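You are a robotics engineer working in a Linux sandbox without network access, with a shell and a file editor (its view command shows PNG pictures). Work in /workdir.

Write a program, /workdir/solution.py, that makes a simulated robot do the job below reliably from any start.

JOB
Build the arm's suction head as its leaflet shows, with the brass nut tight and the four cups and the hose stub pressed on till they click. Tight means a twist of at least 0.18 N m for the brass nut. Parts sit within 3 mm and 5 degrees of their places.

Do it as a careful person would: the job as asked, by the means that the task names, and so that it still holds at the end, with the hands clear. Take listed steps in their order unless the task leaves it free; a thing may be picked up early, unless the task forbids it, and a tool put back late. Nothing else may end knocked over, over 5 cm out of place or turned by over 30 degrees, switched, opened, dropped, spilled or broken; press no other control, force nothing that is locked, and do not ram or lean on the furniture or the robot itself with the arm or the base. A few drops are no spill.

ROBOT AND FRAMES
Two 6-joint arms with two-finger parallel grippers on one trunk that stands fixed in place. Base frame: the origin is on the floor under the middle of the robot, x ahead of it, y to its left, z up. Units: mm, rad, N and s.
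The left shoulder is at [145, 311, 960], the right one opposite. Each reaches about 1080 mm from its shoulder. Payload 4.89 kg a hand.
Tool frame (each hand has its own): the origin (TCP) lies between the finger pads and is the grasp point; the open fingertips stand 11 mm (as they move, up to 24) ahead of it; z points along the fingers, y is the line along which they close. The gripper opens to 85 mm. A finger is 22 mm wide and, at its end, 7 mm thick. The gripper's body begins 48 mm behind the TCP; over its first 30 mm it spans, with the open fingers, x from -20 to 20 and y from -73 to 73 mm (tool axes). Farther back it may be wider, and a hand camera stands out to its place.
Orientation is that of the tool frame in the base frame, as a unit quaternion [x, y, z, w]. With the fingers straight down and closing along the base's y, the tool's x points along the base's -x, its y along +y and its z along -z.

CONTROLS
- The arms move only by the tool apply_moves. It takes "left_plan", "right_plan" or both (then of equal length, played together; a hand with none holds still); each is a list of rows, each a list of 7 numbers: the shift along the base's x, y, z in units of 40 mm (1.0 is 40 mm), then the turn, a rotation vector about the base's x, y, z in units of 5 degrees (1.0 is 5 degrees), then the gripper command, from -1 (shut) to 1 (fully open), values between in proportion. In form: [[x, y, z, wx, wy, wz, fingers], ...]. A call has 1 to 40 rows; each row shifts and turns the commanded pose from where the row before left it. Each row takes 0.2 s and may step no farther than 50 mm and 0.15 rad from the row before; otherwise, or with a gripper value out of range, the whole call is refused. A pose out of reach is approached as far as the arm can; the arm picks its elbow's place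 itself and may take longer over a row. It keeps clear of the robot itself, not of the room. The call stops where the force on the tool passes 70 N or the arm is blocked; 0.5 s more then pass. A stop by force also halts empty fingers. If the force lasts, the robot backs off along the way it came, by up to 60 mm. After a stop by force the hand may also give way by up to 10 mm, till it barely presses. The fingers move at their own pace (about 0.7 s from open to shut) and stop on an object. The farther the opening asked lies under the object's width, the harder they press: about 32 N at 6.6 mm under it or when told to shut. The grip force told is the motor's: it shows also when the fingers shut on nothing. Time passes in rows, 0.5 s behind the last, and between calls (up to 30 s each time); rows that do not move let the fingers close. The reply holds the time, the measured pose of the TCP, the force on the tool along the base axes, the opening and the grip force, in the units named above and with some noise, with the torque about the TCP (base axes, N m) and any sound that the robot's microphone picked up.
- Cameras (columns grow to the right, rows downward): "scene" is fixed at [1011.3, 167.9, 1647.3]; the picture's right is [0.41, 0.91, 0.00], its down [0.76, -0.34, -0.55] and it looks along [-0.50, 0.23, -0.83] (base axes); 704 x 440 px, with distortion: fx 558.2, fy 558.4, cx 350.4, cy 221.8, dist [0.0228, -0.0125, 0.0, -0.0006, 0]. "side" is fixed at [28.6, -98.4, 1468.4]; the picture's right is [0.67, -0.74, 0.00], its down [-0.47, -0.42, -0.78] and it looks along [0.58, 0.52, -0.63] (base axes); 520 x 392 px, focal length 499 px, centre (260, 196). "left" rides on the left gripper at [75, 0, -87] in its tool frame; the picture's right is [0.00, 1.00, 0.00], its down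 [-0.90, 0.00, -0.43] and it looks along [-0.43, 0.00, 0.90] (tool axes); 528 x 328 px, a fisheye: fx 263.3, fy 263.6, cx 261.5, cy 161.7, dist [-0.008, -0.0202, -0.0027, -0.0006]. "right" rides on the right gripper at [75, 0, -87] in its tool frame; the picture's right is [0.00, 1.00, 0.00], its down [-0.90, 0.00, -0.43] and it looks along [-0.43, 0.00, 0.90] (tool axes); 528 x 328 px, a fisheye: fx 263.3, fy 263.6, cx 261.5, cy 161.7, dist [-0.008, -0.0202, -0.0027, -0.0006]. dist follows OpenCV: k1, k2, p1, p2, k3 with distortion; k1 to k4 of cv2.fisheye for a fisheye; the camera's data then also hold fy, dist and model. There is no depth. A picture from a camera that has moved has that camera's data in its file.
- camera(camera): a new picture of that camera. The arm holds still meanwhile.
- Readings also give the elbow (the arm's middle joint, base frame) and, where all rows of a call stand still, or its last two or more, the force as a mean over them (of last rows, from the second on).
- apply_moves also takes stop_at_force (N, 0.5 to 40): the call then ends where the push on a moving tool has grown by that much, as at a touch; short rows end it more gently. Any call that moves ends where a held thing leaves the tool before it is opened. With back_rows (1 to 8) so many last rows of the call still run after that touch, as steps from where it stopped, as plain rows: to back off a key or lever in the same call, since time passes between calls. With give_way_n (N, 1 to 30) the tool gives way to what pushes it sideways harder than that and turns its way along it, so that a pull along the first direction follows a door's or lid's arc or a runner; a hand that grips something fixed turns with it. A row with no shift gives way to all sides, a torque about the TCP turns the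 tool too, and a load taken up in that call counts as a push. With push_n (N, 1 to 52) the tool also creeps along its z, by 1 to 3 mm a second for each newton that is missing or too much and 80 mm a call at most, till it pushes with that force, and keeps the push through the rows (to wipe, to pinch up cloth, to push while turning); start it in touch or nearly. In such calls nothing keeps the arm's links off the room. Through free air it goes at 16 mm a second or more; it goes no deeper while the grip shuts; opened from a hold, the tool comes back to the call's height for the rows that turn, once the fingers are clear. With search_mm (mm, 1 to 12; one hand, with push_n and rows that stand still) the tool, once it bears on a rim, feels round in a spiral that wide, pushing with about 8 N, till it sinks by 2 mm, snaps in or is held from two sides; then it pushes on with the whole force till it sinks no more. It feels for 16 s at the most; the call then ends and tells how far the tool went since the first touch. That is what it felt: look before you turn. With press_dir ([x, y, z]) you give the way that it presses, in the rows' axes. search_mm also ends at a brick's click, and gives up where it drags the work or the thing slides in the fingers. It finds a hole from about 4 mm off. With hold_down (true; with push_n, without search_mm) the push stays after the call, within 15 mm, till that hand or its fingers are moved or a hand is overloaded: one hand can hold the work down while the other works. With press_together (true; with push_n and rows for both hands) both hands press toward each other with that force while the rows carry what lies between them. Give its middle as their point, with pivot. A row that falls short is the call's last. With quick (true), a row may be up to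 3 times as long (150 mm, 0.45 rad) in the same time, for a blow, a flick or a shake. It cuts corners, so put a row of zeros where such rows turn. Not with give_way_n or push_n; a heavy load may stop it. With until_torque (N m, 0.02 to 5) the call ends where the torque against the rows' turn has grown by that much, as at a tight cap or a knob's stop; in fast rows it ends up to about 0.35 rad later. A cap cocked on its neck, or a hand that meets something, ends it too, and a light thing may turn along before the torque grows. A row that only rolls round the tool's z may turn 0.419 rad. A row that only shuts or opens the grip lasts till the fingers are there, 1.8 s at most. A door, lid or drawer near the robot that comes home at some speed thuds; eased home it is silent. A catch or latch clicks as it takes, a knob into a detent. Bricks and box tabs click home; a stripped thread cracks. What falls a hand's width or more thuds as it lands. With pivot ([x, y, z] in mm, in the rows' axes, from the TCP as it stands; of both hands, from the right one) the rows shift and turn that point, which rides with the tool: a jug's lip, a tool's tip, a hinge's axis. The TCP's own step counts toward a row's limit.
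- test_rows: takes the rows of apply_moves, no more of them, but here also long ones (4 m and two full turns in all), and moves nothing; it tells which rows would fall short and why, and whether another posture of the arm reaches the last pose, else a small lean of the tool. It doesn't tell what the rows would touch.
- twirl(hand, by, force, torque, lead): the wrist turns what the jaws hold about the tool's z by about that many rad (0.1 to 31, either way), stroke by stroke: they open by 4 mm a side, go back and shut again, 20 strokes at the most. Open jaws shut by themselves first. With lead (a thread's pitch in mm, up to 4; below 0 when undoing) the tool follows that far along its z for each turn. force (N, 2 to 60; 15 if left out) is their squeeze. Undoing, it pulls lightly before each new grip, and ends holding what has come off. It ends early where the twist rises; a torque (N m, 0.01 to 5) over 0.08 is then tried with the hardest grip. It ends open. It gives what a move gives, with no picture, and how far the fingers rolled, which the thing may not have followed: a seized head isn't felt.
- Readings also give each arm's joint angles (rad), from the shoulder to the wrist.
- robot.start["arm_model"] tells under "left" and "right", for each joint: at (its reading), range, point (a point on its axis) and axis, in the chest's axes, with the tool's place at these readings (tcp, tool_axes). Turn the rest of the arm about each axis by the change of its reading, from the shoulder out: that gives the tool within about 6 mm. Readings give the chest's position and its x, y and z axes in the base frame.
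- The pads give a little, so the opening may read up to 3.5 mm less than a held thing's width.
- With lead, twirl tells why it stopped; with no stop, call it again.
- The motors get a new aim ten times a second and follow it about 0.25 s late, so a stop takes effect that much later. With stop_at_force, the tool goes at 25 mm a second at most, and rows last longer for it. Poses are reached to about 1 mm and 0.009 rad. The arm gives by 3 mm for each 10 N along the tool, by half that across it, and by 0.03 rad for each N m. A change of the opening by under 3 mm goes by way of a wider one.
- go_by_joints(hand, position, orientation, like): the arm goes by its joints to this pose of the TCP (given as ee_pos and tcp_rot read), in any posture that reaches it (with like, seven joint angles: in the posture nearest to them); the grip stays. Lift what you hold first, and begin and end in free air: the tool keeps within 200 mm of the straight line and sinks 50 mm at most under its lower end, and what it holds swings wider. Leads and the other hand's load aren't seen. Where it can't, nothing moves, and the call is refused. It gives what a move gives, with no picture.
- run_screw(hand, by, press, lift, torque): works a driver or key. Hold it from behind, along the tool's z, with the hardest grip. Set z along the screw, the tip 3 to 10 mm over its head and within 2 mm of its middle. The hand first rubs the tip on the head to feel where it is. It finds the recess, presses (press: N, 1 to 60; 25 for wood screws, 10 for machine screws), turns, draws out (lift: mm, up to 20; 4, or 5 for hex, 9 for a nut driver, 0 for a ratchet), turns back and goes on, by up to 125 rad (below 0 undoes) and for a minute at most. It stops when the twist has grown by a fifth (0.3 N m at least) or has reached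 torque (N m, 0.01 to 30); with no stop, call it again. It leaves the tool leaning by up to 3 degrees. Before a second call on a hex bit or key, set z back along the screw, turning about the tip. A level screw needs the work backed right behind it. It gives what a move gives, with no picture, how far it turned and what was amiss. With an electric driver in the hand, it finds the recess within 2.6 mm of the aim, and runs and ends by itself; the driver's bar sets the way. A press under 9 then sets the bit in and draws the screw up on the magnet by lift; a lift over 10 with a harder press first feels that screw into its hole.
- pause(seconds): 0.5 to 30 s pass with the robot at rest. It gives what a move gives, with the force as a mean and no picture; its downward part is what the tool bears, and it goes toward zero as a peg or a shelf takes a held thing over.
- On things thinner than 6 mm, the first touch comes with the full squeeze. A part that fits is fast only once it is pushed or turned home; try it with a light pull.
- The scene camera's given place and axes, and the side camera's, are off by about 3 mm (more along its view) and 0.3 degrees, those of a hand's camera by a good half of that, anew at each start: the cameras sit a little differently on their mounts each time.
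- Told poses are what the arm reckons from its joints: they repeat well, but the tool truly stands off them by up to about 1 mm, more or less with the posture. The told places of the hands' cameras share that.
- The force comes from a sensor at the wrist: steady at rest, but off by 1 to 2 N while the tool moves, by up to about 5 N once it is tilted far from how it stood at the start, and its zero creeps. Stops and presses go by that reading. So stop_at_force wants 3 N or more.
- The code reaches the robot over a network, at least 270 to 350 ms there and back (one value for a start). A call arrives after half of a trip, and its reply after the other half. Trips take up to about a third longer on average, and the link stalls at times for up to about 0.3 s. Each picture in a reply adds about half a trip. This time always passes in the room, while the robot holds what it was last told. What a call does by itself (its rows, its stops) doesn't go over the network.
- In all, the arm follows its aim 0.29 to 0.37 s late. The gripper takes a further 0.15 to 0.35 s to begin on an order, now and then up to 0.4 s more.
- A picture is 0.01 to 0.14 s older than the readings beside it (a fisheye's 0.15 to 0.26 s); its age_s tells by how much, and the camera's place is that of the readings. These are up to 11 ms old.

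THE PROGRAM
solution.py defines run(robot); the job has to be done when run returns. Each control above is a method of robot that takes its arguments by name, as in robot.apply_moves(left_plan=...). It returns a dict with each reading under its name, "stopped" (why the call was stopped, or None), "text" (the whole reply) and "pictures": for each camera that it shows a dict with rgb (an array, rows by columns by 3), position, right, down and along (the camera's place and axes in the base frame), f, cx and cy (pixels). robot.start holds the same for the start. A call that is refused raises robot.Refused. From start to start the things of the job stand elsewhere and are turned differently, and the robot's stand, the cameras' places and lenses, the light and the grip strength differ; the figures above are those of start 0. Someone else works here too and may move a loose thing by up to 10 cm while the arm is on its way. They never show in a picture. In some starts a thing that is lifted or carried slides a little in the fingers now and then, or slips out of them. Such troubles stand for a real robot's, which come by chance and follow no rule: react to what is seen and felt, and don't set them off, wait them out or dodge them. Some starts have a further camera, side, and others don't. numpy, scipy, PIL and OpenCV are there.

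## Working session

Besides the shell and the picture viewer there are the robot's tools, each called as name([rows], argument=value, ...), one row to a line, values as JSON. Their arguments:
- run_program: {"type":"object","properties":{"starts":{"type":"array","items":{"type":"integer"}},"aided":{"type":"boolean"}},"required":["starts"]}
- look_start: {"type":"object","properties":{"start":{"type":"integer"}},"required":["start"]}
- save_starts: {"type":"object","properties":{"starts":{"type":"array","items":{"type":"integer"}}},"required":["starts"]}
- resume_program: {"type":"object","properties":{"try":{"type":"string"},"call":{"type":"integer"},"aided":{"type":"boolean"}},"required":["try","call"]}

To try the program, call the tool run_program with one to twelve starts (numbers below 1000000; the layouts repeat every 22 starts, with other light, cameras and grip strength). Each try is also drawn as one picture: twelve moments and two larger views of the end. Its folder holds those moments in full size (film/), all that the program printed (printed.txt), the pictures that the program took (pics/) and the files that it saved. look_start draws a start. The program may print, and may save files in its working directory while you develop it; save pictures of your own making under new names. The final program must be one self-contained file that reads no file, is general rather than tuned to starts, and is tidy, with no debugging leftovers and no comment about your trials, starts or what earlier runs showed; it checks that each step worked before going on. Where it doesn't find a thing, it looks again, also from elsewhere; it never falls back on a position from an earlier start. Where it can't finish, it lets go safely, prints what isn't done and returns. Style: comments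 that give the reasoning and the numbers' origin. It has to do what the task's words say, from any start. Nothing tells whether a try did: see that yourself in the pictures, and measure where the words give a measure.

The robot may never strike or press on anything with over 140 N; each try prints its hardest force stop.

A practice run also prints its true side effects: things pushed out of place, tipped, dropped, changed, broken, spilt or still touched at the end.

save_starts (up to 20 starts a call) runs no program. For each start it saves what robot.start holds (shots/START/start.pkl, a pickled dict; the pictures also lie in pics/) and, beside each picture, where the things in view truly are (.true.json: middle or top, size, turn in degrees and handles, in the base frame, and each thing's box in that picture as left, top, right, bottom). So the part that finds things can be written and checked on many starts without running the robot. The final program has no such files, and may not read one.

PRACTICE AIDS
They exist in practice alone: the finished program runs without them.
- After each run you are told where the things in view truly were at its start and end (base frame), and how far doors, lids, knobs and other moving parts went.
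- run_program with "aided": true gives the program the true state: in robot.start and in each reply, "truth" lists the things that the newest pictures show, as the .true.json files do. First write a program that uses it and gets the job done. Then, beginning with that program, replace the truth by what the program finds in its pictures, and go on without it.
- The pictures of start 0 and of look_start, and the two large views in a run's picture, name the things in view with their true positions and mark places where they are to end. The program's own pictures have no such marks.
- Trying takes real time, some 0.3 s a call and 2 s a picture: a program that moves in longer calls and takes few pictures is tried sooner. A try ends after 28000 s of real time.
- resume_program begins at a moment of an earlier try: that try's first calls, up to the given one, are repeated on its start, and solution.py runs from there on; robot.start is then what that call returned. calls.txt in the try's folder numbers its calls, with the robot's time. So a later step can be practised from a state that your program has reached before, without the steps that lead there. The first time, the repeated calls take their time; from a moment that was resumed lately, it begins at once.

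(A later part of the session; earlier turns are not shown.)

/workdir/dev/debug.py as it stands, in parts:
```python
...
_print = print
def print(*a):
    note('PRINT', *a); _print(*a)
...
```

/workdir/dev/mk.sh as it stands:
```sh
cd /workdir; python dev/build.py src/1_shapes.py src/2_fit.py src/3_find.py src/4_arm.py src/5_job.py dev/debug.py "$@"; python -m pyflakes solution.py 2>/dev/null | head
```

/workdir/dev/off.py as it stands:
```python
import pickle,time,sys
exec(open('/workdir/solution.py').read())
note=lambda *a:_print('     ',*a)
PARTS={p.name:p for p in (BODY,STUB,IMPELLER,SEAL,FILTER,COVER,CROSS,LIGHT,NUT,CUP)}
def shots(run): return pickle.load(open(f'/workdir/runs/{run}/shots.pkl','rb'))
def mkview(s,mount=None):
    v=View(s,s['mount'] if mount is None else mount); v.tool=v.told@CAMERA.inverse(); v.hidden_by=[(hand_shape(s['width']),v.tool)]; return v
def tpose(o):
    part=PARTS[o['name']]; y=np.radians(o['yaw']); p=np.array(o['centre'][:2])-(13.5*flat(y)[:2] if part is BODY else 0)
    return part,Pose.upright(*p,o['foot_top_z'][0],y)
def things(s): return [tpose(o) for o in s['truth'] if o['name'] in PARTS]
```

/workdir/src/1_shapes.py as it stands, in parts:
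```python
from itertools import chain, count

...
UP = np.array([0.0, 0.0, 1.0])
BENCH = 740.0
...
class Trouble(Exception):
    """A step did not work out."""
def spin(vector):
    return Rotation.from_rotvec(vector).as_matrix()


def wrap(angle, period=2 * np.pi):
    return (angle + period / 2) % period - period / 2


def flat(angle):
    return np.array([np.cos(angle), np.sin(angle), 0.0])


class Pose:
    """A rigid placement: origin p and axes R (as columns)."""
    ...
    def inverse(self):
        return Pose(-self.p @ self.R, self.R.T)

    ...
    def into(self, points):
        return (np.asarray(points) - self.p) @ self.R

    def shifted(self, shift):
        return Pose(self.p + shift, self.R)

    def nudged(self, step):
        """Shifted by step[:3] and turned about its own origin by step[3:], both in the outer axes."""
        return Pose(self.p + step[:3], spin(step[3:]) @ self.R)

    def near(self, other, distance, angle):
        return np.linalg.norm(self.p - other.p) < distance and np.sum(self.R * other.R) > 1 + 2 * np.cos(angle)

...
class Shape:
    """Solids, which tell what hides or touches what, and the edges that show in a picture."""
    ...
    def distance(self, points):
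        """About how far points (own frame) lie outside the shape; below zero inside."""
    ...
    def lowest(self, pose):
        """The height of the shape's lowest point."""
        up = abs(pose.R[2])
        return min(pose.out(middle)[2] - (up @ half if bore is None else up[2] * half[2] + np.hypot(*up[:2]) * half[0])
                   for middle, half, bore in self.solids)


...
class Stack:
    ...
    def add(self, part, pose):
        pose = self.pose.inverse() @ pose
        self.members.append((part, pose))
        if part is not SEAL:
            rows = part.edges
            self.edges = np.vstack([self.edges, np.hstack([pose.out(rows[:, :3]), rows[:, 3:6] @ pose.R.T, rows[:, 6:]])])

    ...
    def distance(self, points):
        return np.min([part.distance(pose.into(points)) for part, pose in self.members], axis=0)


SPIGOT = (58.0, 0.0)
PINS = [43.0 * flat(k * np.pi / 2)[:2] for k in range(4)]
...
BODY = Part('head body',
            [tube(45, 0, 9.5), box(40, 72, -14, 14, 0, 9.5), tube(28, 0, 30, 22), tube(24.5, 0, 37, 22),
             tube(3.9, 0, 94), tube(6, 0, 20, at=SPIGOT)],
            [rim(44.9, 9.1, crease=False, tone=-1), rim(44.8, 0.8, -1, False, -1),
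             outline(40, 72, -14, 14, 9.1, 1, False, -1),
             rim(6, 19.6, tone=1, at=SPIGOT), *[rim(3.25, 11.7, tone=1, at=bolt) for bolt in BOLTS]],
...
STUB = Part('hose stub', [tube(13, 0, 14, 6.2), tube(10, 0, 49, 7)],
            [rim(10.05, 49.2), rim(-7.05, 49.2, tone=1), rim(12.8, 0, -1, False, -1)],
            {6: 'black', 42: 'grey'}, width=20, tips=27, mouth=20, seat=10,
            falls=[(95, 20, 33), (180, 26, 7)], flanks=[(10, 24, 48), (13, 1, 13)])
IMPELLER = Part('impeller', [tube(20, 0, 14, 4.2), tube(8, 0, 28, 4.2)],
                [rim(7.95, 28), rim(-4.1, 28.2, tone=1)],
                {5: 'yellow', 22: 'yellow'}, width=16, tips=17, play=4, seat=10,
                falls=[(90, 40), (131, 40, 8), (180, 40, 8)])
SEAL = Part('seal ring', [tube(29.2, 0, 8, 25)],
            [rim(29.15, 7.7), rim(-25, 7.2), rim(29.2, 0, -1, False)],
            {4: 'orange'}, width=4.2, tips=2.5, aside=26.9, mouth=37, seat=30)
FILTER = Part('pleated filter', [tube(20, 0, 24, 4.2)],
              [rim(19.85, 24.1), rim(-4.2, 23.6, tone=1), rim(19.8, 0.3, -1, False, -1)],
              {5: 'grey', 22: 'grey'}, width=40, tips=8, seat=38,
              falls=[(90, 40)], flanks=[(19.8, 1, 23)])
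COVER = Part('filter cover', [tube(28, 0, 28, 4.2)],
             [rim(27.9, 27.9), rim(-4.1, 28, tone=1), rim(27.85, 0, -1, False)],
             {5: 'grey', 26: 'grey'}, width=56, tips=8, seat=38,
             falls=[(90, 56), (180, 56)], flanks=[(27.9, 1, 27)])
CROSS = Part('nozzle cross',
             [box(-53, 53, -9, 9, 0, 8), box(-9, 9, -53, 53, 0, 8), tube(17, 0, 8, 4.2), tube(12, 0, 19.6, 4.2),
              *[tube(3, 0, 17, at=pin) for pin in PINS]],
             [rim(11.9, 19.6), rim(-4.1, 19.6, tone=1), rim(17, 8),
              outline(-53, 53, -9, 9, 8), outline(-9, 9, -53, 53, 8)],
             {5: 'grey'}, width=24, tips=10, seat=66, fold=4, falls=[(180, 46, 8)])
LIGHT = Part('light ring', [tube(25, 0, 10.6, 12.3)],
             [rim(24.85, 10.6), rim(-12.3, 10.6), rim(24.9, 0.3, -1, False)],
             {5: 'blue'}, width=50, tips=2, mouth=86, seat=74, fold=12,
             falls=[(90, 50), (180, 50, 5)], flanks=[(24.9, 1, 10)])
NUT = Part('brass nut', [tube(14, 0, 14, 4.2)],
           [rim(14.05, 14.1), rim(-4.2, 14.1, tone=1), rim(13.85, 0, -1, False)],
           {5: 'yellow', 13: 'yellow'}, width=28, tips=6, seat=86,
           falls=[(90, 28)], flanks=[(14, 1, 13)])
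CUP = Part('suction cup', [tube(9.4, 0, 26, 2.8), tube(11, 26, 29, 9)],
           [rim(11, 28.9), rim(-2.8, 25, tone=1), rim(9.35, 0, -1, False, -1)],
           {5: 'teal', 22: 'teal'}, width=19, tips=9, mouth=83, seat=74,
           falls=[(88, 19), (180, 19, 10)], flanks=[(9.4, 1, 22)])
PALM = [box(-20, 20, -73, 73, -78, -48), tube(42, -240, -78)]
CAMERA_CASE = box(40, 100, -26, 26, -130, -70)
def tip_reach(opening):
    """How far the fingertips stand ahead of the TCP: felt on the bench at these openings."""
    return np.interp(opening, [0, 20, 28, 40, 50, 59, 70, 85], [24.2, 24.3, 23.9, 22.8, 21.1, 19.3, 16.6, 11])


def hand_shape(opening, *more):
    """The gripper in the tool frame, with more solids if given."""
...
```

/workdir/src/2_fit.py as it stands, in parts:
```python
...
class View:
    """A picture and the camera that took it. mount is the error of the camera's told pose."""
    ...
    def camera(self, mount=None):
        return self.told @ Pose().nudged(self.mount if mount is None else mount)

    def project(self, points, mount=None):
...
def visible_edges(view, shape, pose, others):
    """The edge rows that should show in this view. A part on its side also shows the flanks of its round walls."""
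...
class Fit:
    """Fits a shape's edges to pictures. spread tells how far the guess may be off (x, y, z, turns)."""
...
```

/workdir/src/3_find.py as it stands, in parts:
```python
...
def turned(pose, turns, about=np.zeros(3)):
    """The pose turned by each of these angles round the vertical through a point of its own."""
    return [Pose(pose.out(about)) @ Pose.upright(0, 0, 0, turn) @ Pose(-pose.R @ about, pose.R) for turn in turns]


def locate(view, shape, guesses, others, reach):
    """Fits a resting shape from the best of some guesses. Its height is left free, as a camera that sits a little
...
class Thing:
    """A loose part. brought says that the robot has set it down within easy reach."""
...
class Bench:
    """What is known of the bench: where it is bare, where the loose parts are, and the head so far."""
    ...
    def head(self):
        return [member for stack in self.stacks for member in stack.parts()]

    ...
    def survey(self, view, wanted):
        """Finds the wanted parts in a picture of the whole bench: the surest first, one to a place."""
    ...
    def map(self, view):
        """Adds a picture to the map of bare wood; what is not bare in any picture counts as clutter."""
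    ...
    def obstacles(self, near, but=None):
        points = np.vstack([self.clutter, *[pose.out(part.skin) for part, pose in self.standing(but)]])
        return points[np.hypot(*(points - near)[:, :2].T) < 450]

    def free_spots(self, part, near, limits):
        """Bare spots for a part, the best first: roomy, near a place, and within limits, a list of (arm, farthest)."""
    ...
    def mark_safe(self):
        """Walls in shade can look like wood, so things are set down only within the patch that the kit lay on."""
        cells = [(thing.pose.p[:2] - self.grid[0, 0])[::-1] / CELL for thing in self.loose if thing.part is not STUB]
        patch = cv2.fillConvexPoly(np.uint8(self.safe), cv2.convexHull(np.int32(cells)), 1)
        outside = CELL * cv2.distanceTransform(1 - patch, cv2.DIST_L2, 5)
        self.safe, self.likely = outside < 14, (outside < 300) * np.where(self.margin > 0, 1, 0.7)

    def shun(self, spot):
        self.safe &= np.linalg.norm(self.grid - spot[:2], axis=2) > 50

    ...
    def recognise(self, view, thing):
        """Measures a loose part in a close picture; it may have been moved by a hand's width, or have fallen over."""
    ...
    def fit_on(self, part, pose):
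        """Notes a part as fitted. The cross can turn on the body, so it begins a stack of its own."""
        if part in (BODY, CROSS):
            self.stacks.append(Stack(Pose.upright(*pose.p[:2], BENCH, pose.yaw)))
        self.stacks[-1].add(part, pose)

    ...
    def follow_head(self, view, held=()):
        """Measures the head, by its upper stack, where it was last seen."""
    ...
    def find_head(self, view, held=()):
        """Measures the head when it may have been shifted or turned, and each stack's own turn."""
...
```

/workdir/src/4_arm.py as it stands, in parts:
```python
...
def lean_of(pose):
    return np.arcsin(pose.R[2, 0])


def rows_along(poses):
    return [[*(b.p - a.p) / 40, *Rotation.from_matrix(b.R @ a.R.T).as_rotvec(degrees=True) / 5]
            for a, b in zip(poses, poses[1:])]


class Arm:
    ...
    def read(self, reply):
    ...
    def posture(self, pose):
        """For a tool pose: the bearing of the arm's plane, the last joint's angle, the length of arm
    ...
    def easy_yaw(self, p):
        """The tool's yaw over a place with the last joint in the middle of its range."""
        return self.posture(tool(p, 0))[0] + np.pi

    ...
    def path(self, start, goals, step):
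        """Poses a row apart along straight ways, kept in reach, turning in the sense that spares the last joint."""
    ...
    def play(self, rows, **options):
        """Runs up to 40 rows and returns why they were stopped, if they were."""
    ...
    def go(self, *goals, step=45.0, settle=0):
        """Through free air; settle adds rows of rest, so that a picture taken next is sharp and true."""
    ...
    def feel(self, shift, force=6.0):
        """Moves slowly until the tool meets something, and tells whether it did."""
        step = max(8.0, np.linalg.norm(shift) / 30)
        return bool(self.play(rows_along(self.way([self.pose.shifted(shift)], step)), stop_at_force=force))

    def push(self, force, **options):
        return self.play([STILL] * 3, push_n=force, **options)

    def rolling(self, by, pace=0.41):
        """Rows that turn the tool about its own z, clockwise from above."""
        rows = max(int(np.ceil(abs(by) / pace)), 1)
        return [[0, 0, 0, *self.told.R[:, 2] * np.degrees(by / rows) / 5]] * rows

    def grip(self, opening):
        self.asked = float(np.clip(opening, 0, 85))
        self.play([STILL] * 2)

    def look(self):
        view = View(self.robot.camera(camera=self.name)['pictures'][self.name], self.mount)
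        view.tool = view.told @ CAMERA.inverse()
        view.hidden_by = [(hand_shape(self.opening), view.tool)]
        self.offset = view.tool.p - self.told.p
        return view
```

```bash
cd /workdir && cat > src/5_job.py <<'E'


# ---------------------------------------------------------------- the job

STEPS = [(BODY, None), (STUB, SPIGOT), *[(part, (0, 0)) for part in (IMPELLER, SEAL, FILTER, COVER, CROSS, LIGHT, NUT)],
         *[(CUP, pin) for pin in PINS]]
ALL_ROUND = np.radians(np.arange(0, 360, 7.5))
OVER_ALL = BENCH + 320
WORKING_REACH = 828.0
LEVEL = np.array([3, 3, 0.01, 1e-3, 1e-3, 0.1])
IN_PADS = np.array([5, 1, 4, 0.04, 0.15, 0.05])
SEATED = np.array([0.4, 0.4, 0.4, 0.01, 0.01, 0.1])
PITCH = 1.25
CROSS_LEAD = np.radians(1.5)


def grasp(thing, yaw, lean):
    """The tool pose for taking a thing. On an upright part a leaning hand pinches with the low corner of its pads."""
    part, rest, pose = thing.part, thing.rest, tool((0, 0, 0), yaw, lean)
    if rest.tilt:
        pose = pose.shifted(thing.pose.out(rest.hold * UP) - pose.out([0, 0, tip_reach(rest.width) - 5]))
        return pose.shifted(max(BENCH + 2 - hand_shape(rest.width).lowest(pose), 0) * UP)
    pinch = thing.pose.p + part.tips * UP - part.aside * flat(yaw + np.pi / 2) - 3 * bool(lean) * flat(yaw)
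    return pose.shifted(pinch - pose.out([-11 * bool(lean), 0, tip_reach(part.width)]))


class Load:
    """A part in a hand. held is its pose in the tool frame, taken the same at the moment of gripping."""

    def __init__(self, arm, thing, view):
        self.arm, self.thing, self.part, self.width = arm, thing, thing.part, thing.rest.width
        self.held = self.taken = view.tool.inverse() @ thing.pose
        self.lean = lean_of(view.tool)
        fit = Fit([view], self.part, thing.pose, IN_PADS, reach=1, axes=view.tool.R)
        self.bias = fit.good * (view.tool.into(fit.pose.p) - self.held.p)

    @property
    def pose(self):
        return self.arm.pose @ self.held

    @property
    def there(self):
        return self.arm.opening > 0.4 * self.width

    def seen_in(self, view):
        return [(self.part, view.tool @ self.held)]

    def check(self):
        if not self.there or abs(self.arm.opening - self.width) > 5:
            raise Trouble(f'the {self.part.name} is not in the fingers')

    def measure(self, view, others):
        """Sees how the part sits in the fingers now. Between flat pads it can slide down, aside and tip."""
        if not self.there:
            self.check()
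        expected = view.tool @ self.held
        level = Fit([view], self.part, expected, LEVEL, others, reach=3)
        unmoved = level.good and np.linalg.norm(level.pose.p - expected.p) < 0.8
        note('held', level, (level.pose.p - expected.p).round(2))
        if not unmoved or level.share < 0.7:
            tip = tip_reach(self.width) * UP
            guesses = [view.tool @ Pose(tip + drop * UP, spin([0, tilt, 0])) @ self.taken.shifted(-tip)
                       for drop in (0, 5, 10, 16) for tilt in np.radians([0, -9, 9, -20, 20, -32, 32, -45, 45])]
            fit = max((Fit([view], self.part, guess, IN_PADS, others, (9, 1), view.tool.R) for guess in guesses),
                      key=lambda f: f.weight)
            note('SLID?', fit, (fit.pose.p - expected.p).round(2), self.bias.round(2))
            if fit.good and fit.weight > (1.2 if unmoved else 1) * level.weight:
                self.held = (view.tool.inverse() @ fit.pose).shifted(-self.bias)
                return
        if unmoved:
            self.held = view.tool.inverse() @ level.pose


class Job:
    def __init__(self, robot):
        self.robot, self.bench, self.load = robot, Bench(), None
        self.builder, self.helper = Arm(robot, 'left'), Arm(robot, 'right')
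        self.parked, self.at_head = set(), False

    # ---- getting about

    def best_pose(self, arm, poses, opening, but=None):
        """Of the tool poses in reach, the one with the most room round it and the least turning, as (room, pose)."""
        points = self.bench.obstacles(poses[0].p, but)
        close = points[np.linalg.norm(points - poses[0].p, axis=1) < 260]
        hand, palm = hand_shape(opening, CAMERA_CASE), Shape([*PALM, CAMERA_CASE])
        now, rated = sum(arm.posture(arm.pose)[:2]), [(-np.inf, -np.inf, None)]
        for pose in poses:
            heading, roll, slack, wrist = arm.posture(pose)
            if (abs(roll) < arm.LAST_JOINT - 0.1 and min(slack, arm.posture(pose.shifted(115 * UP))[2]) > 15
                    and not any(pose.near(failed.shifted((pose.p - failed.p) * UP), 40, 0.4) for failed in arm.beyond)):
                tall = points[points[:, 2] > wrist[:, 2].min() - 80]
                room = min(hand.distance(pose.into(close)).min(initial=15), palm.lowest(pose) - BENCH - 3,
                           np.linalg.norm(tall[:, None] - wrist, axis=2).min(initial=wrist[:, 2].min() - BENCH) - 62)
                rated.append((room - 0.8 * abs(heading + roll - now) - 0.3 * roll ** 2, room, pose))
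        return max(rated, key=lambda r: r[0])[1:]

    def safe_level(self, pose):
        """How high the tool has to be in this pose. A load is kept just over the loose parts, so that it cannot fall
        far, until it nears the body. 21 mm over that is more than it could slide in the fingers."""
        hang, standing = hand_shape(0, CAMERA_CASE).lowest(pose), self.bench.standing()
        clear = 21 + max([BENCH + BODY.height] + [p.p[2] + part.height for part, p in self.bench.head()])
        if self.load:
            part, at = self.load.part, pose @ self.load.held
            hang = min(hang, part.lowest(at))
            room = part.radius + 100 + 300 * (abs(lean_of(pose)) > 0.65)
            if all(np.hypot(*(p.p - at.p)[:2]) > room for other, p in standing if other is BODY):
                clear = BENCH + 14 + max([CUP.height] + [other.height for other, _ in standing if other is not BODY])
        return clear + pose.p[2] - hang

    def travel(self, arm, goal):
        """To over a goal, rising wherever the way calls for it. A hand that leans far is set upright for the way."""
        for other in {self.builder, self.helper} - {arm} - self.parked:
            self.park(other)
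        self.parked.discard(arm)

        def at(pose, level):
            return pose.shifted((level - pose.p[2]) * UP)

        start, level, way = arm.pose, arm.pose.p[2], []
        upright = [tool(pose.p, pose.yaw) for pose in (start, goal) if lean_of(pose) > 0.65 and goal is not start]
        high = max(level, self.safe_level(start))
        poses = arm.path(at(start, high), [at(pose, high) for pose in upright + [goal]], 25 if self.load else 45)
        for here, there in zip(poses, poses[1:]):
            needed = max(self.safe_level(here), self.safe_level(there), goal.p[2])
            if needed > level + 3:
                level = needed
                way.append(at(here, level))
            way.append(at(there, level))
        end = max(self.safe_level(goal), goal.p[2])
        arm.go(*way, *[at(goal, end)] * bool(level > end + 3), settle=2)

    def rise(self, arm):
        self.travel(arm, arm.pose)

    def park(self, arm):
        """Beside the robot's own shoulder, above the leaflets' height."""
        p = np.array([380, 480 * arm.side, OVER_ALL])
        arm.go(arm.pose.shifted(max(OVER_ALL - arm.pose.p[2], 0) * UP), tool(p, arm.easy_yaw(p)))
        self.parked.add(arm)

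    # ---- finding

    def wanted(self):
        return [part for part, _ in STEPS[len(self.bench.head()):]]

    def known(self, part):
        return [thing for thing in self.bench.loose if thing.part is part]

    def looks_round(self, arm, p):
        """Pictures of a place from three sides, from high enough to show a hand's width round it."""
        for roll in (0, 2, -2):
            yaw = arm.easy_yaw(p) + roll
            self.travel(arm, tool(p + 190 * UP - 30 * flat(yaw), yaw))
            yield arm.look()

    def scene(self):
        return View(self.robot.camera(camera='scene')['pictures']['scene'])

    def overviews(self):
        """Pictures of the whole bench: the scene camera's with the arms out of the way, then the hand's from high up."""
        arm, places = self.builder, self.bench.grid[self.bench.safe]
        for each in {self.builder, self.helper} - self.parked:
            self.park(each)
        yield self.scene()
        for shift in ((0, 0), (-130, 130), (130, -130), (-130, -130), (130, 130)):
            p = np.append(places.mean(axis=0) + shift, OVER_ALL)
            self.travel(arm, tool(p, arm.easy_yaw(p)))
            yield arm.look()

    def search(self, part):
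        """Looks over the whole bench again for a part, standing or fallen."""
        bench = self.bench
        bench.fallen.add(part)
        for view in self.overviews():
            for thing in bench.survey(view, self.wanted()):
                if thing.part is part and all(np.linalg.norm(thing.place - other.place) > 25 for other in bench.loose):
                    bench.loose.append(thing)
            if self.known(part):
                return
        raise Trouble(f'the {part.name} is nowhere to be seen')

    def grasp_ways(self, thing):
        """The ways to take a thing, the best first, as (arm, lean, yaws)."""
        builder, helper, rest = self.builder, self.helper, thing.rest
        if rest.tilt:
            ways = [(-30, [0]), (-20, [0]), (-25, [-12, 12]), (50, [180]), (0, [0, 180]), (0, [-12, 12, 168, 192]),
                    (25, [0, 180]), (25, [-12, 12, 168, 192])]
            any_way = np.radians([0, 90, 180, 270]) if thing.part is CROSS else ALL_ROUND
            return [(arm, lean, thing.yaw + (np.radians(turns) if rest.lying else any_way))
                    for lean, turns in ways for arm in (builder, helper)]
        ways = [(builder, 0), (builder, 15), (builder, 25), (helper, 0), (helper, 15), (helper, 25), (builder, 35), (helper, 35)]
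        if thing.part is SEAL:
            ways = [(builder, 30), (helper, 30)]
        return [(arm, lean, ALL_ROUND) for arm, lean in ways]

    def plan_grasp(self, thing):
        """The arm and pose to take a thing with. The pose is None if it is out of reach."""
        plans = []
        for arm, lean, yaws in self.grasp_ways(thing):
            poses = [grasp(thing, yaw, np.radians(lean)) for yaw in yaws]
            plans.append((*self.best_pose(arm, poses, thing.rest.width + 16, thing), arm))
            if plans[-1][0] > (-3 if thing.brought and not thing.rest.tilt else 2):
                break
        room, pose, arm = max(plans, key=lambda plan: plan[0])
        note('plan', thing.part.name, arm.name, pose and np.degrees(lean_of(pose)), 'room', room, 'distance', arm.distance(thing.place))
        return arm, pose

    def approach(self, part):
        """Brings a hand over the part and measures it there. Returns the thing, the arm and the pose to take it in."""
        bench = self.bench
        for _ in range(10):
            if not self.known(part):
                self.search(part)
            thing = min(self.known(part), key=lambda t: self.builder.distance(t.place) - 1000 * t.brought)
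            arm, pose = self.plan_grasp(thing)
            before = Thing(thing.rest, thing.pose)
            if pose:
                arm.asked = thing.rest.width + 16
                self.travel(arm, pose)
            if pose and bench.recognise(arm.look(), thing):
                turn = wrap(thing.yaw - before.yaw) if thing.rest.tilt else 0
                pose = grasp(thing, pose.yaw + turn, lean_of(pose) if thing.rest.tilt or lean_of(pose) > 0.1 else 0)
                room, _ = self.best_pose(arm, [pose], arm.asked, thing)
                moved = np.linalg.norm(thing.place - before.place) + 50 * abs(turn)
                if thing.rest is before.rest and moved < (25 if room > 2 else 3):
                    return thing, arm, pose
            elif not pose or not any(bench.recognise(view, thing) for view in self.looks_round(arm, before.place)):
                bench.loose.remove(thing)
                bench.mistaken.append((part, before.place))
        raise Trouble(f'the {part.name} could not be found')

    # ---- taking and setting down

    def take(self, thing, arm, pose):
        """Looks once more from just above the thing, then goes down on it by feel and grips it."""
        part, others = thing.part, self.bench.standing(thing)
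        top = thing.pose.out(part.skin)[:, 2].max()
        arm.go(pose.shifted((top + 10 - hand_shape(thing.rest.width).lowest(pose)) * UP), settle=2)
        fit = locate(arm.look(), part, [thing.pose], others, 4)
        note('close', fit)
        if not fit.good:
            raise Trouble(f'the {part.name} is no longer where it was seen')
        goal = pose.p + fit.pose.out(part.middle) - thing.pose.out(part.middle)
        if arm.feel(goal - arm.pose.p, 5) and arm.pose.p[2] > goal[2] + 2:
            raise Trouble(f'the fingers met something on their way to the {part.name}')
        arm.grip(0)
        view = arm.look()
        thing.pose, = turned(fit.pose, [thing.rest.lying * wrap(pose.yaw - thing.yaw, np.pi)], thing.rest.hold * UP)
        gripped = Fit([view], part, thing.pose, others=others, reach=3)
        note('gripped', gripped)
        thing.pose = gripped.pose if gripped.good else thing.pose
        self.bench.loose = [t for t in self.bench.loose if t is not thing]
        self.load = Load(arm, thing, view)
        self.load.check()

    def take_again(self, part, pose):
        """Takes hold of a part that is on the head but not home."""
        arm, thing = self.builder, Thing(part.upright, pose)
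        arm.asked = part.width + part.play
        _, goal = self.best_pose(arm, [grasp(thing, yaw, np.radians(30) * (part is SEAL)) for yaw in ALL_ROUND], arm.asked)
        if goal is None:
            raise Trouble('the head is out of reach')
        self.travel(arm, goal)
        self.take(thing, arm, goal)

    def release(self):
        arm = self.load.arm
        arm.grip(self.load.width + self.load.part.play)
        self.load = None
        self.rise(arm)

    def set_down_leans(self):
        """Leans of the hand for setting the load down, the best first: such that it stands, or is well short of the
        tilt at which it would tip over; if it lay on its head, on its side; failing all that, as it was taken."""
        load = self.load
        x, _, z = load.held.R[:, 2]
        upright = wrap(np.arctan2(x, -z) - 0.5) + 0.5
        tilts = [*load.part.tipping * np.array([0, 0.3, 0.6]), *np.radians([74, 82, 90] * (load.thing.rest.tilt > 2))]
        return [lean for lean in upright - np.sign(upright) * np.array(tilts) if -0.55 < lean < 1.35] + [load.lean]

    def plan_set_down(self):
        """The tool pose that puts the load on a free spot which the builder reaches well."""
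        load, plans = self.load, []
        arm, part = load.arm, load.part
        farthest = 740 if load.thing.rest.tilt else WORKING_REACH - 25
        spots = self.bench.free_spots(part, load.pose.p, [(self.builder, farthest), (arm, 860)])
        for lean, spot in product(self.set_down_leans(), spots):
            poses, around = [], self.bench.obstacles(spot)
            for pose in (tool((0, 0, 0), yaw, lean) for yaw in ALL_ROUND):
                at = pose @ load.held
                poses.append(pose.shifted(spot - [*at.out(part.middle)[:2], part.lowest(at)]))
            gaps = [part.distance((pose @ load.held).into(around)).min(initial=25) for pose in poses]
            plans.append(self.best_pose(arm, [p for p, gap in zip(poses, gaps) if gap > max(gaps) - 3], load.width + 8))
            if plans[-1][0] > 4:
                break
        room, pose = max(plans, key=lambda plan: plan[0], default=(0, None))
        if pose is None:
            raise Trouble(f'there is no free spot for the {part.name}')
        note('set down', pose.p.round(), 'lean', np.degrees(lean_of(pose)), 'room', room)
        return pose

    def set_down(self):
        """Puts the load down by feel, upright if that can be done."""
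        load = self.load
        arm, part = load.arm, load.part
        for _ in range(3):
            before = load.held
            self.travel(arm, self.plan_set_down())
            load.measure(arm.look(), self.bench.standing())
            if load.held.near(before, 10, 0.08):
                break
        touched = arm.feel((BENCH - 10 - part.lowest(load.pose)) * UP, 5)
        height = min(part.lowest(load.pose), hand_shape(load.width).lowest(arm.pose)) - BENCH
        note('touched at', load.pose.p, 'height', height, 'tilt', np.degrees(load.pose.tilt))
        if not load.there:
            load.check()
        if not touched or height > 12:
            self.bench.shun(load.pose.p)
            raise Trouble(f'the {part.name} did not come down on bare bench')
        self.note_loose(load, brought=True)
        self.release()

    def note_loose(self, load, brought):
        """Notes where a load is let go of. Unless it stands well, it will be looked for lying as well."""
        place = load.pose.out(load.part.middle)[:2]
        self.bench.loose.append(Thing(load.part.upright, Pose.upright(*place, yaw=load.pose.yaw), brought))
        if not load.there or load.pose.tilt > 0.1:
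            self.bench.fallen.add(load.part)

    def fetch(self, part):
        """Ends with the part in the builder's hand. One that it cannot take upright is first stood up or brought nearer."""
        for _ in range(6):
            thing, arm, pose = self.approach(part)
            self.take(thing, arm, pose)
            if arm is self.builder and not thing.rest.tilt and (lean_of(pose) < 0.1 or part is SEAL):
                return
            self.set_down()
        raise Trouble(f'the {part.name} could not be stood up within reach')

    # ---- getting ready

    def get_ready(self):
        bench, view = self.bench, View(self.robot.start['pictures']['scene'])
        bench.loose = bench.survey(view, self.wanted())
        bench.map(view)
        bench.mark_safe()
        self.builder, self.helper = sorted((self.builder, self.helper), key=lambda arm: sum(
            12 * (arm.distance(t.place) > WORKING_REACH) if t.part is BODY else arm.distance(t.place) > 885
            for t in bench.loose))
        note('builder', self.builder.name, [(t.part.name[:4], *map(int, t.pose.p[:2])) for t in bench.loose])

    def place_body(self):
        for _ in range(3):
            thing, arm, pose = self.approach(BODY)
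            self.bench.map(self.scene())
            if self.builder.distance(thing.place) < WORKING_REACH:
                self.bench.fit_on(BODY, self.calibrate(thing.pose))
                return self.bench.loose.remove(thing)
            self.take(thing, arm, pose)
            self.set_down()
        raise Trouble('the head body could not be brought within reach')

    def calibrate(self, body):
        """Finds how the builder's camera sits on its mount, from six pictures of the body. Returns the body's pose."""
        arm, views = self.builder, []
        for roll, height, back in ((0, 140, 0), (0, 200, 0), (2, 140, 0), (2, 140, 55), (-2, 140, 55), (-2, 200, -20)):
            yaw = arm.easy_yaw(body.p) + roll
            self.travel(arm, tool(body.p + height * UP - back * flat(yaw), yaw))
            views.append(arm.look())
        fit = Fit(views, BODY, body, reach=10, calibrate=True)
        fit = Fit(views, BODY, fit.pose, reach=2, calibrate=True)
        note('calibrated', fit, fit.mount.round(4))
        if fit.share < 0.75:
            raise Trouble('the pictures of the head body do not agree')
        arm.mount = fit.mount
        return fit.pose

    # ---- building

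    def see_head(self, view):
        """Measures the head in this picture and says so, or else goes to look for it from higher up."""
        if self.bench.follow_head(view, self.load.seen_in(view)):
            return True
        for view in self.looks_round(self.builder, self.bench.stacks[-1].pose.p):
            if self.bench.find_head(view, self.load.seen_in(view)):
                return False
        raise Trouble('the head is not to be seen')

    def seat(self, part, at):
        frame = self.bench.stacks[-1].pose
        return Pose.upright(*frame.out([*at, 0])[:2], BENCH + part.seat, frame.yaw + CROSS_LEAD * (part is CROSS))

    def sight(self):
        """Measures the load and the head in one picture. False if the hand had to move off to find the head."""
        load, view = self.load, self.builder.look()
        load.measure(view, self.bench.head())
        if not load.held.near(load.taken, 6, 0.06):
            raise Trouble(f'the {load.part.name} has slid in the fingers')
        return self.see_head(view)

    def aim(self, at):
        """Brings the load over its seat, its foot a little above the shaft, pin or spigot."""
        load = self.load
        arm, part = load.arm, load.part
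        turns = np.arange(part.fold) * 2 * np.pi / part.fold if part in (CROSS, LIGHT) else ALL_ROUND
        for _ in range(4):
            seat = self.seat(part, at)
            room, pose = self.best_pose(arm, [place @ load.held.inverse() for place in turned(seat, turns)], part.width + 8)
            note('room', room)
            if pose is None:
                raise Trouble('the head is out of reach')
            self.travel(arm, pose)
            if not self.sight():
                continue
            foot = self.seat(part, at).p + (part.mouth + 8 - part.seat) * UP
            arm.go(arm.pose.shifted(foot - load.pose.p), step=25, settle=2)
            if not self.sight():
                continue
            seat = self.seat(part, at)
            shift = (seat.p - load.pose.p) * [1, 1, 0]
            turn = wrap(seat.yaw - load.pose.yaw, 2 * np.pi / part.fold) if part in (CROSS, LIGHT) else 0
            note('shift', shift.round(2), 'turn', np.degrees(turn), 'tilt', np.degrees(load.pose.tilt))
            if np.linalg.norm(shift) < 4 and load.pose.tilt < 0.05:
                return arm.go(load.pose.nudged([*shift, 0, 0, turn]) @ load.held.inverse())
        raise Trouble(f'the {part.name} could not be lined up')

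    def gap(self):
        return self.load.pose.p[2] - BENCH - self.load.part.seat

    def lower(self, within):
        """Lets the load down until it is within so many mm of its seat."""
        arm = self.builder
        for attempt in range(4):
            if attempt == 2:
                arm.push(10, search_mm=3)
            arm.feel(-(self.gap() + 5) * UP)
            self.load.check()
            note('gap', self.gap())
            if self.gap() < within:
                return
        raise Trouble(f'the {self.load.part.name} sticks {self.gap():.0f} mm above its seat')

    def snap_on(self):
        for force in (12, 18, 24):
            if not self.builder.clicked:
                self.builder.push(force)
                note('gap', self.gap())
        if not self.builder.clicked:
            raise Trouble(f'the {self.load.part.name} did not click')

    def regrip_nut(self, height, joint):
        arm = self.builder
        arm.grip(NUT.width + 9)
        arm.play(rows_along(arm.way([arm.pose.shifted((height - arm.pose.p[2]) * UP)], 45)) + arm.rolling(arm.last_joint - joint))
        arm.grip(0)
        self.load.check()

    def screw_on(self):
        """Runs the nut down in strokes of nearly a turn, until it resists close to its seat."""
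        arm = self.builder
        home, left, flats = arm.pose.p[2] - self.gap(), self.gap(), []
        for _ in range(11):
            before = arm.last_joint
            resisted = arm.play(arm.rolling(before + arm.LAST_JOINT), push_n=8, until_torque=0.08)
            left -= PITCH * (before - arm.last_joint) / (2 * np.pi)
            flats.append(arm.opening)
            note('left', left)
            if resisted and left < 1.5:
                return self.tighten(home, min(flats))
            self.regrip_nut(home + max(left, 0), arm.LAST_JOINT)
        raise Trouble('the brass nut does not run home')

    def tighten(self, home, flats):
        arm, proofs = self.builder, 0
        for attempt in range(5):
            joint = max(arm.last_joint, wrap(arm.last_joint, np.pi / 6) - np.pi / 2)
            for back in np.radians(np.arange(0, 33, 4)):
                self.regrip_nut(home, joint + back)
                if arm.opening < flats + 0.25:
                    break
            force = min(0.46 * arm.squeeze, 17)
            goal = np.clip(0.0155 * force + 0.04, 0.21, 0.28) if attempt < 2 else 0.205
            arm.push(force)
            growth = goal - np.clip(arm.twist - 0.02, 0, 0.08)
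            resisted = arm.play(arm.rolling(0.32, 0.04), push_n=force, until_torque=growth)
            note('tighten', 'back', np.degrees(back), 'squeeze', arm.squeeze, 'goal', goal, growth, bool(resisted), 'sunk', home - arm.pose.p[2])
            proofs += bool(resisted) and arm.pose.p[2] > home - NUT.tips
            if proofs == 2:
                return
        if not proofs:
            raise Trouble('the brass nut does not get tight')

    def on_seat(self, part, at):
        """Looks for the part on its shaft, pin or spigot: on its seat, or else higher up. Returns its pose, or None."""
        arm, bench = self.builder, self.bench
        best = None
        for view in chain([arm.look()], self.looks_round(arm, bench.stacks[-1].pose.p)):
            shaft = [(part, self.seat(part, at))]
            if bench.follow_head(view, shaft) or bench.find_head(view, shaft):
                place = self.seat(part, at)
                fits = [Fit([view], part, place.shifted(up * UP), SEATED, bench.head(), reach=1)
                        for up in np.arange(0, part.mouth - part.seat, 1.5)]
                highest = max(fits, key=lambda f: f.share * (f.count >= 20))
                note('placed', fits[0], (fits[0].pose.p - place.p).round(2), 'best', highest)
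                if fits[0].count >= 20 and fits[0].share > max(0.42, highest.share - 0.3):
                    return Pose.upright(*place.p, fits[0].pose.yaw)
                if highest.good and (not best or highest.share > best.share):
                    best = highest
        return best and Pose.upright(*best.pose.p, best.pose.yaw)

    def mount(self, part, at):
        arm = self.builder
        pose = self.at_head and self.on_seat(part, at)
        if pose:
            self.bench.loose = [t for t in self.bench.loose if t.part is not part or not t.brought]
            self.take_again(part, pose)
        else:
            self.at_head = arm.clicked = False
            self.fetch(part)
            self.at_head = True
            self.aim(at)
        self.lower({NUT: 9, SEAL: 6, STUB: 5, CUP: 5}.get(part, 3.5))
        yaw = self.load.pose.yaw
        try:
            if part is NUT:
                self.screw_on()
            elif part in (STUB, CUP):
                self.snap_on()
        finally:
            self.release()
        pose = self.on_seat(part, at)
        if not pose or pose.p[2] > BENCH + part.seat + 4:
            raise Trouble(f'the {part.name} is not down on its seat')
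        self.bench.fit_on(part, Pose.upright(*self.seat(part, at).p, pose.yaw if part is CROSS else yaw))
        self.at_head = False

    def free_hand(self):
        """After a step that failed: what is still held goes back on the bench, and the hands go up."""
        for _ in range(3):
            if self.load and self.load.there:
                try:
                    self.rise(self.load.arm)
                    self.set_down()
                    self.at_head = False
                except Trouble as trouble:
                    print(f'Trying another spot: {trouble}.')
        if self.load:
            self.note_loose(self.load, brought=True)
            self.release()
        for arm in {self.builder, self.helper} - self.parked:
            self.rise(arm)

    def build(self):
        """Takes the steps in turn. A step that fails is begun afresh, five times at the most."""
        self.get_ready()
        for part, at in STEPS:
            note('=====', part.name)
            for tries_left in range(5, -1, -1):
                try:
                    self.place_body() if part is BODY else self.mount(part, at)
                    break
                except Trouble as trouble:
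                    if not tries_left:
                        raise
                    print(f'Trying again: {trouble}.')
                    self.free_hand()
                    self.bench.mistaken.clear()


def run(robot):
    job = Job(robot)
    try:
        job.build()
        print('The suction head is built.')
    except (Trouble, robot.Refused) as trouble:
        print(f'Giving up: {trouble}. Not done: {", ".join(part.name for part in job.wanted())}.')
    try:
        job.free_hand()
        job.park(job.builder)
    except (Trouble, robot.Refused) as trouble:
        print(f'The hands could not be drawn back: {trouble}.')
E
sed -i 's/from itertools import chain, count/from itertools import chain, count, product/' src/1_shapes.py
sh dev/mk.sh
cat > dev/t5.py <<'E'
# offline: in-hand measurement on all logged 'held' pictures
exec(open('/workdir/dev/off.py').read())
import glob,re,os
out=[]; note=lambda *a: out.append(a)
class A: opening=20
for run in sorted(glob.glob('/workdir/runs/'+sys.argv[1])):
    if not os.path.exists(run+'/log.txt'): continue
    S=shots(os.path.basename(run)); part=None; load=None; n=0
    for l in open(run+'/log.txt'):
        if '=====' in l: part=PARTS[l.split('=====')[1].strip()]
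        m=re.match(r'#\d+ shot (\d+)',l)
        if m: i=int(m[1])
        m=re.match(r'\s+gripped \[(.*?)\] yaw (\S+)',l)
        if m:
            A.opening=part.width; load=Load(A,Thing(part.upright,Pose.upright(*np.array(m[1].split(),float),np.radians(float(m[2])))),mkview(S[i]))
        if re.match(r'\s+held ',l) and load:
            v=mkview(S[i]); e=v.tool@load.taken; out.clear(); t0=time.time(); n+=1
            T=[o for o in S[i]['truth'] if o['name']==part.name]; c=e.out(part.middle)
            if part is BODY or not T: continue
            o=min(T,key=lambda o:np.linalg.norm(o['centre']-c))
            others=[tpose(x) for x in S[i]['truth'] if x['name'] in PARTS and x is not o and np.linalg.norm((x['centre']-c)[:2])<80]
            load.measure(v,others); g=v.tool@load.held
            d=v.tool.R.T@(np.array(o['centre'])-c); err=v.tool.R.T@(g.out(part.middle)-o['centre'])
            if len(out)>1 and (np.linalg.norm(g.out(part.middle)-c)>0.9) or np.linalg.norm(d)>2.2 or o['tilt']>2:
                _print(os.path.basename(run)[2:],i,part.name[:6],'true',d.round(1),o['tilt'],'| level %.2f'%out[0][1].share,'wide',len(out)>1 and '%.2f/%d'%(out[1][1].share,out[1][1].count),'err',err.round(1),'tilt %.0f'%np.degrees(g.tilt),'%.1fs'%(time.time()-t0))
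E
python dev/t5.py "02[45]_*"
```

```text
4_start0 11 hose s true [ 1.8 -1.4 -0.4] 0 | level 0.86 wide False err [-1.9  1.4  0.4] tilt 0 0.0s
4_start0 15 impell true [ 2.4  0.2 -0.6] 1 | level 0.75 wide False err [-2.4 -0.   0.6] tilt 0 0.0s
4_start0 28 filter true [1.8 1.5 0.1] 0 | level 0.67 wide 0.72/109 err [-1.8 -1.4 -0.1] tilt 0 0.6s
4_start0 53 suctio true [ 2.5 -0.3 -0.1] 0 | level 0.81 wide False err [-2.5  0.4  0.1] tilt 0 0.0s
4_start0 58 suctio true [ 1.3  1.3 -1.4] 0 | level 0.72 wide False err [-1.3 -1.4  1.4] tilt 0 0.0s
4_start0 68 suctio true [ 2.3 -1.8 -1.2] 0 | level 0.98 wide False err [-2.5  1.7  1.2] tilt 0 0.0s
4_start0 79 suctio true [ 2.2 -0.6 -0.7] 1 | level 0.78 wide False err [-2.2  0.4  0.7] tilt 0 0.0sTraceback (most recent call last):
  File "/workdir/dev/t5.py", line 15, in <module>
    A.opening=part.width; load=Load(A,Thing(part.upright,Pose.upright(*np.array(m[1].split(),float),np.radians(float(m[2])))),mkview(S[i]))
              ^^^^^^^^^^
AttributeError: 'NoneType' object has no attribute 'width'
```

```bash
cd /workdir && sed -i 's/part=None; load=None; n=0/part=BODY; load=None; n=0/; s/np.linalg.norm(d)>2.2 or o\[.tilt.\]>2/np.linalg.norm(d)>3.6 or o["tilt"]>2/' dev/t5.py && python dev/t5.py "02[45]_*"
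```

```text
4_start1 19 hose s true [ 2.3 -0.  -0.2] 0 | level 0.61 wide 0.82/76 err [-9.8  0.4  5.2] tilt 8 0.4s
4_start1 45 light  true [ 0.2  1.1 -0.4] 0 | level 0.67 wide 0.82/142 err [ 0.4 -1.  -0.5] tilt 2 0.8s
4_start1 50 brass  true [2.4 0.1 4.6] 2 | level 0.60 wide 0.89/93 err [-1.3  0.2 -0.7] tilt 1 0.6s
4_start1 51 brass  true [  2.8  -0.1 -13.8] 0 | level 0.35 wide 0.51/89 err [-6.8  0.1 13.7] tilt 15 0.4s
4_start3 29 hose s true [ 0.8  1.1 -0.3] 0 | level 0.64 wide 0.86/74 err [-9.1 -1.3  6.1] tilt 8 0.5s
4_start3 69 brass  true [0.7 1.  4.2] 2 | level 0.56 wide 0.83/92 err [-0.9 -0.8 -0.4] tilt 1 0.6s
4_start3 70 brass  true [  0.5   0.7 -13.9] 1 | level 0.45 wide 0.52/75 err [-5.9 -0.4 13.5] tilt 17 0.5s
5_start11 36 pleate true [0.2 0.4 0.2] 0 | level 0.57 wide 0.79/110 err [-1.5 -0.4  1.3] tilt 2 0.5s
5_start11 73 suctio true [ 0.3 -0.5 -0.1] 2 | level 0.57 wide 0.89/55 err [-0.8  0.7  0.9] tilt 3 0.4s
5_start13 17 hose s true [-0.2  0.4 -0.3] 0 | level 0.33 wide 0.51/67 err [-8.7 -0.4 11. ] tilt 5 0.4s
5_start13 27 impell true [-0.3  0.3  0.3] 0 | level 0.65 wide 0.92/39 err [-5.7 -0.2  5.2] tilt 2 0.3s
5_start15 16 hose s true [ 0.  -1.3 -0.2] 1 | level 0.36 wide 0.65/68 err [-8.8  1.3 12.1] tilt 5 0.4s
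5_start15 27 impell true [-1.5 -0.1 -1.3] 1 | level 0.35 wide 0.55/42 err [ 0.8 -0.  11.7] tilt 10 0.3s
5_start15 36 impell true [-2.6 -0.3  5.3] 0 | level 0.63 wide 0.86/42 err [-1.4  0.4  2. ] tilt 4 0.3s
5_start15 61 pleate true [-2.6 -3.3 -0.6] 0 | level 0.51 wide 0.80/98 err [2.4 3.2 0.8] tilt 0 0.5s
5_start18 21 impell true [ 1.4 -0.2 -0. ] 0 | level 0.69 wide 0.88/42 err [-5.4  0.2  3. ] tilt 2 0.4s
5_start18 37 pleate true [-1.3 -0.5  0.5] 0 | level 0.60 wide 0.79/85 err [-1.7  0.6  1.4] tilt 8 0.5s
5_start18 41 pleate true [-0.5  0.1  0.4] 0 | level 0.48 wide 0.60/109 err [-0.6 -0.   0.8] tilt 1 0.7s
5_start2 32 pleate true [-0.9  0.6 -0.6] 0 | level 0.69 wide 0.84/106 err [ 0.2 -0.6  1.3] tilt 2 0.4s
5_start2 36 pleate true [-1.   0.9 -0.6] 0 | level 0.61 wide 0.74/111 err [-0.9 -1.   2.5] tilt 0 0.5s
5_start2 81 suctio true [-0.   1.  -0.1] 0 | level 0.60 wide 0.79/58 err [-4.3 -0.9  2.3] tilt 15 0.6s
5_start4 23 seal r true [-0.1 -0.5 -0. ] 0 | level 0.59 wide 0.81/57 err [ 1.2  0.5 -1.8] tilt 1 0.6s
5_start4 28 pleate true [ 0.2 -1.2  0.1] 0 | level 0.63 wide 0.77/105 err [-1.6  1.2  1.5] tilt 2 0.6s
5_start4 58 suctio true [ 1.6 -0.7 -0.5] 1 | level 0.54 wide 0.74/54 err [-2.3  0.8  1.2] tilt 2 0.4s
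5_start4 70 suctio true [ 7.3  0.  17.8] 11 | level 0.22 wide 0.75/55 err [ 0.2  0.4 -1.8] tilt 16 0.5s
5_start4 71 suctio true [-3.4 -0.1  5.7] 45 | level 0.28 wide 0.72/47 err [1.6 0.4 0.1] tilt 33 0.4s
5_start4 72 suctio true [-1.9 -0.5  4.2] 44 | level 0.60 wide 0.72/50 err [ 0.8  0.8 -1.8] tilt 40 0.3s
5_start5 12 hose s true [-2.   1.2 -1. ] 0 | level 0.32 wide 0.58/71 err [-7.5 -1.4 13.4] tilt 5 0.4s
5_start5 31 impell true [-0.5 -0.6  3.9] 0 | level 0.61 wide 0.94/36 err [-3.5 -0.3  2.7] tilt 4 0.3s
5_start5 39 impell true [ 1.4 -0.9 -0.1] 0 | level 0.66 wide 0.95/41 err [-2.4  0.9  1. ] tilt 3 0.4s
5_start6 23 impell true [-0.9  3.1  4.2] 0 | level 0.49 wide 0.49/37 err [ 0.9 -3.1 -4.2] tilt 0 0.3s
5_start6 31 impell true [ 0.9 -0.8  0.2] 0 | level 0.63 wide 0.76/38 err [-5.3  0.8  4.5] tilt 2 0.4s
5_start6 36 impell true [0.1 3.6 4.2] 1 | level 0.59 wide 0.57/30 err [-0.1 -3.6 -4.2] tilt 0 0.3s
5_start8 27 impell true [-3.2 -0.7  5.3] 1 | level 0.53 wide 0.84/38 err [-2.3  0.5  3.5] tilt 2 0.4s
5_start8 40 impell true [-3.6  0.1  3.5] 0 | level 0.71 wide False err [ 3.1 -0.2 -3.5] tilt 0 0.0s
5_start9 12 hose s true [ 1.2 -0.9  1.1] 0 | level 0.36 wide 0.53/64 err [-10.5   0.9  11.3] tilt 5 0.4s
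5_start9 33 pleate true [1.8 0.1 0.1] 0 | level 0.59 wide 0.76/106 err [-3.  -0.2  1.2] tilt 2 0.6s
```

```bash
cd /workdir && cat > dev/t6.py <<'E'
exec(open('/workdir/dev/off.py').read())
import glob,re,os
note=lambda *a: None
class A: opening=20
def crop(v,marks,c=(262,215),h=62,k=4):
    im=(255*(v.rgb[:,:,::-1]/255.)**0.7).astype(np.uint8)[c[1]-h:c[1]+h,c[0]-h:c[0]+h]
    im=cv2.resize(im,None,fx=k,fy=k,interpolation=cv2.INTER_CUBIC)
    for part,pose,col in marks:
        for p in v.project(pose.out(visible_edges(v,part,pose,[])[:,:3])):
            cv2.circle(im,tuple(np.int32((p-np.array(c)+h+0.5)*k)),1,col,-1)
    return im
ims=[]
for run,k in eval(sys.argv[1]):
    S=shots(run); part=BODY
    for l in open(f'/workdir/runs/{run}/log.txt'):
        if '=====' in l: part=PARTS[l.split('=====')[1].strip()]
        m=re.match(r'#\d+ shot (\d+)',l)
        if m: i=int(m[1])
        m=re.match(r'\s+gripped \[(.*?)\] yaw (\S+)',l)
        if m:
            g=mkview(S[i]); A.opening=part.width; load=Load(A,Thing(part.upright,Pose.upright(*np.array(m[1].split(),float),np.radians(float(m[2])))),g)
        if re.match(r'\s+held ',l) and i==k:
            v=mkview(S[i]); load.measure(v,[])
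            ims.append(np.vstack([crop(g,[(part,g.tool@load.taken,(0,255,0))]),crop(v,[(part,v.tool@load.taken,(0,255,0)),(part,v.tool@load.held,(0,0,255))])]))
cv2.imwrite('/workdir/dev/a.png',np.hstack(ims))
E
python dev/t6.py "[('025_start9',12),('024_start3',29),('025_start13',27),('025_start2',81)]"
```

```text
(no output)
```

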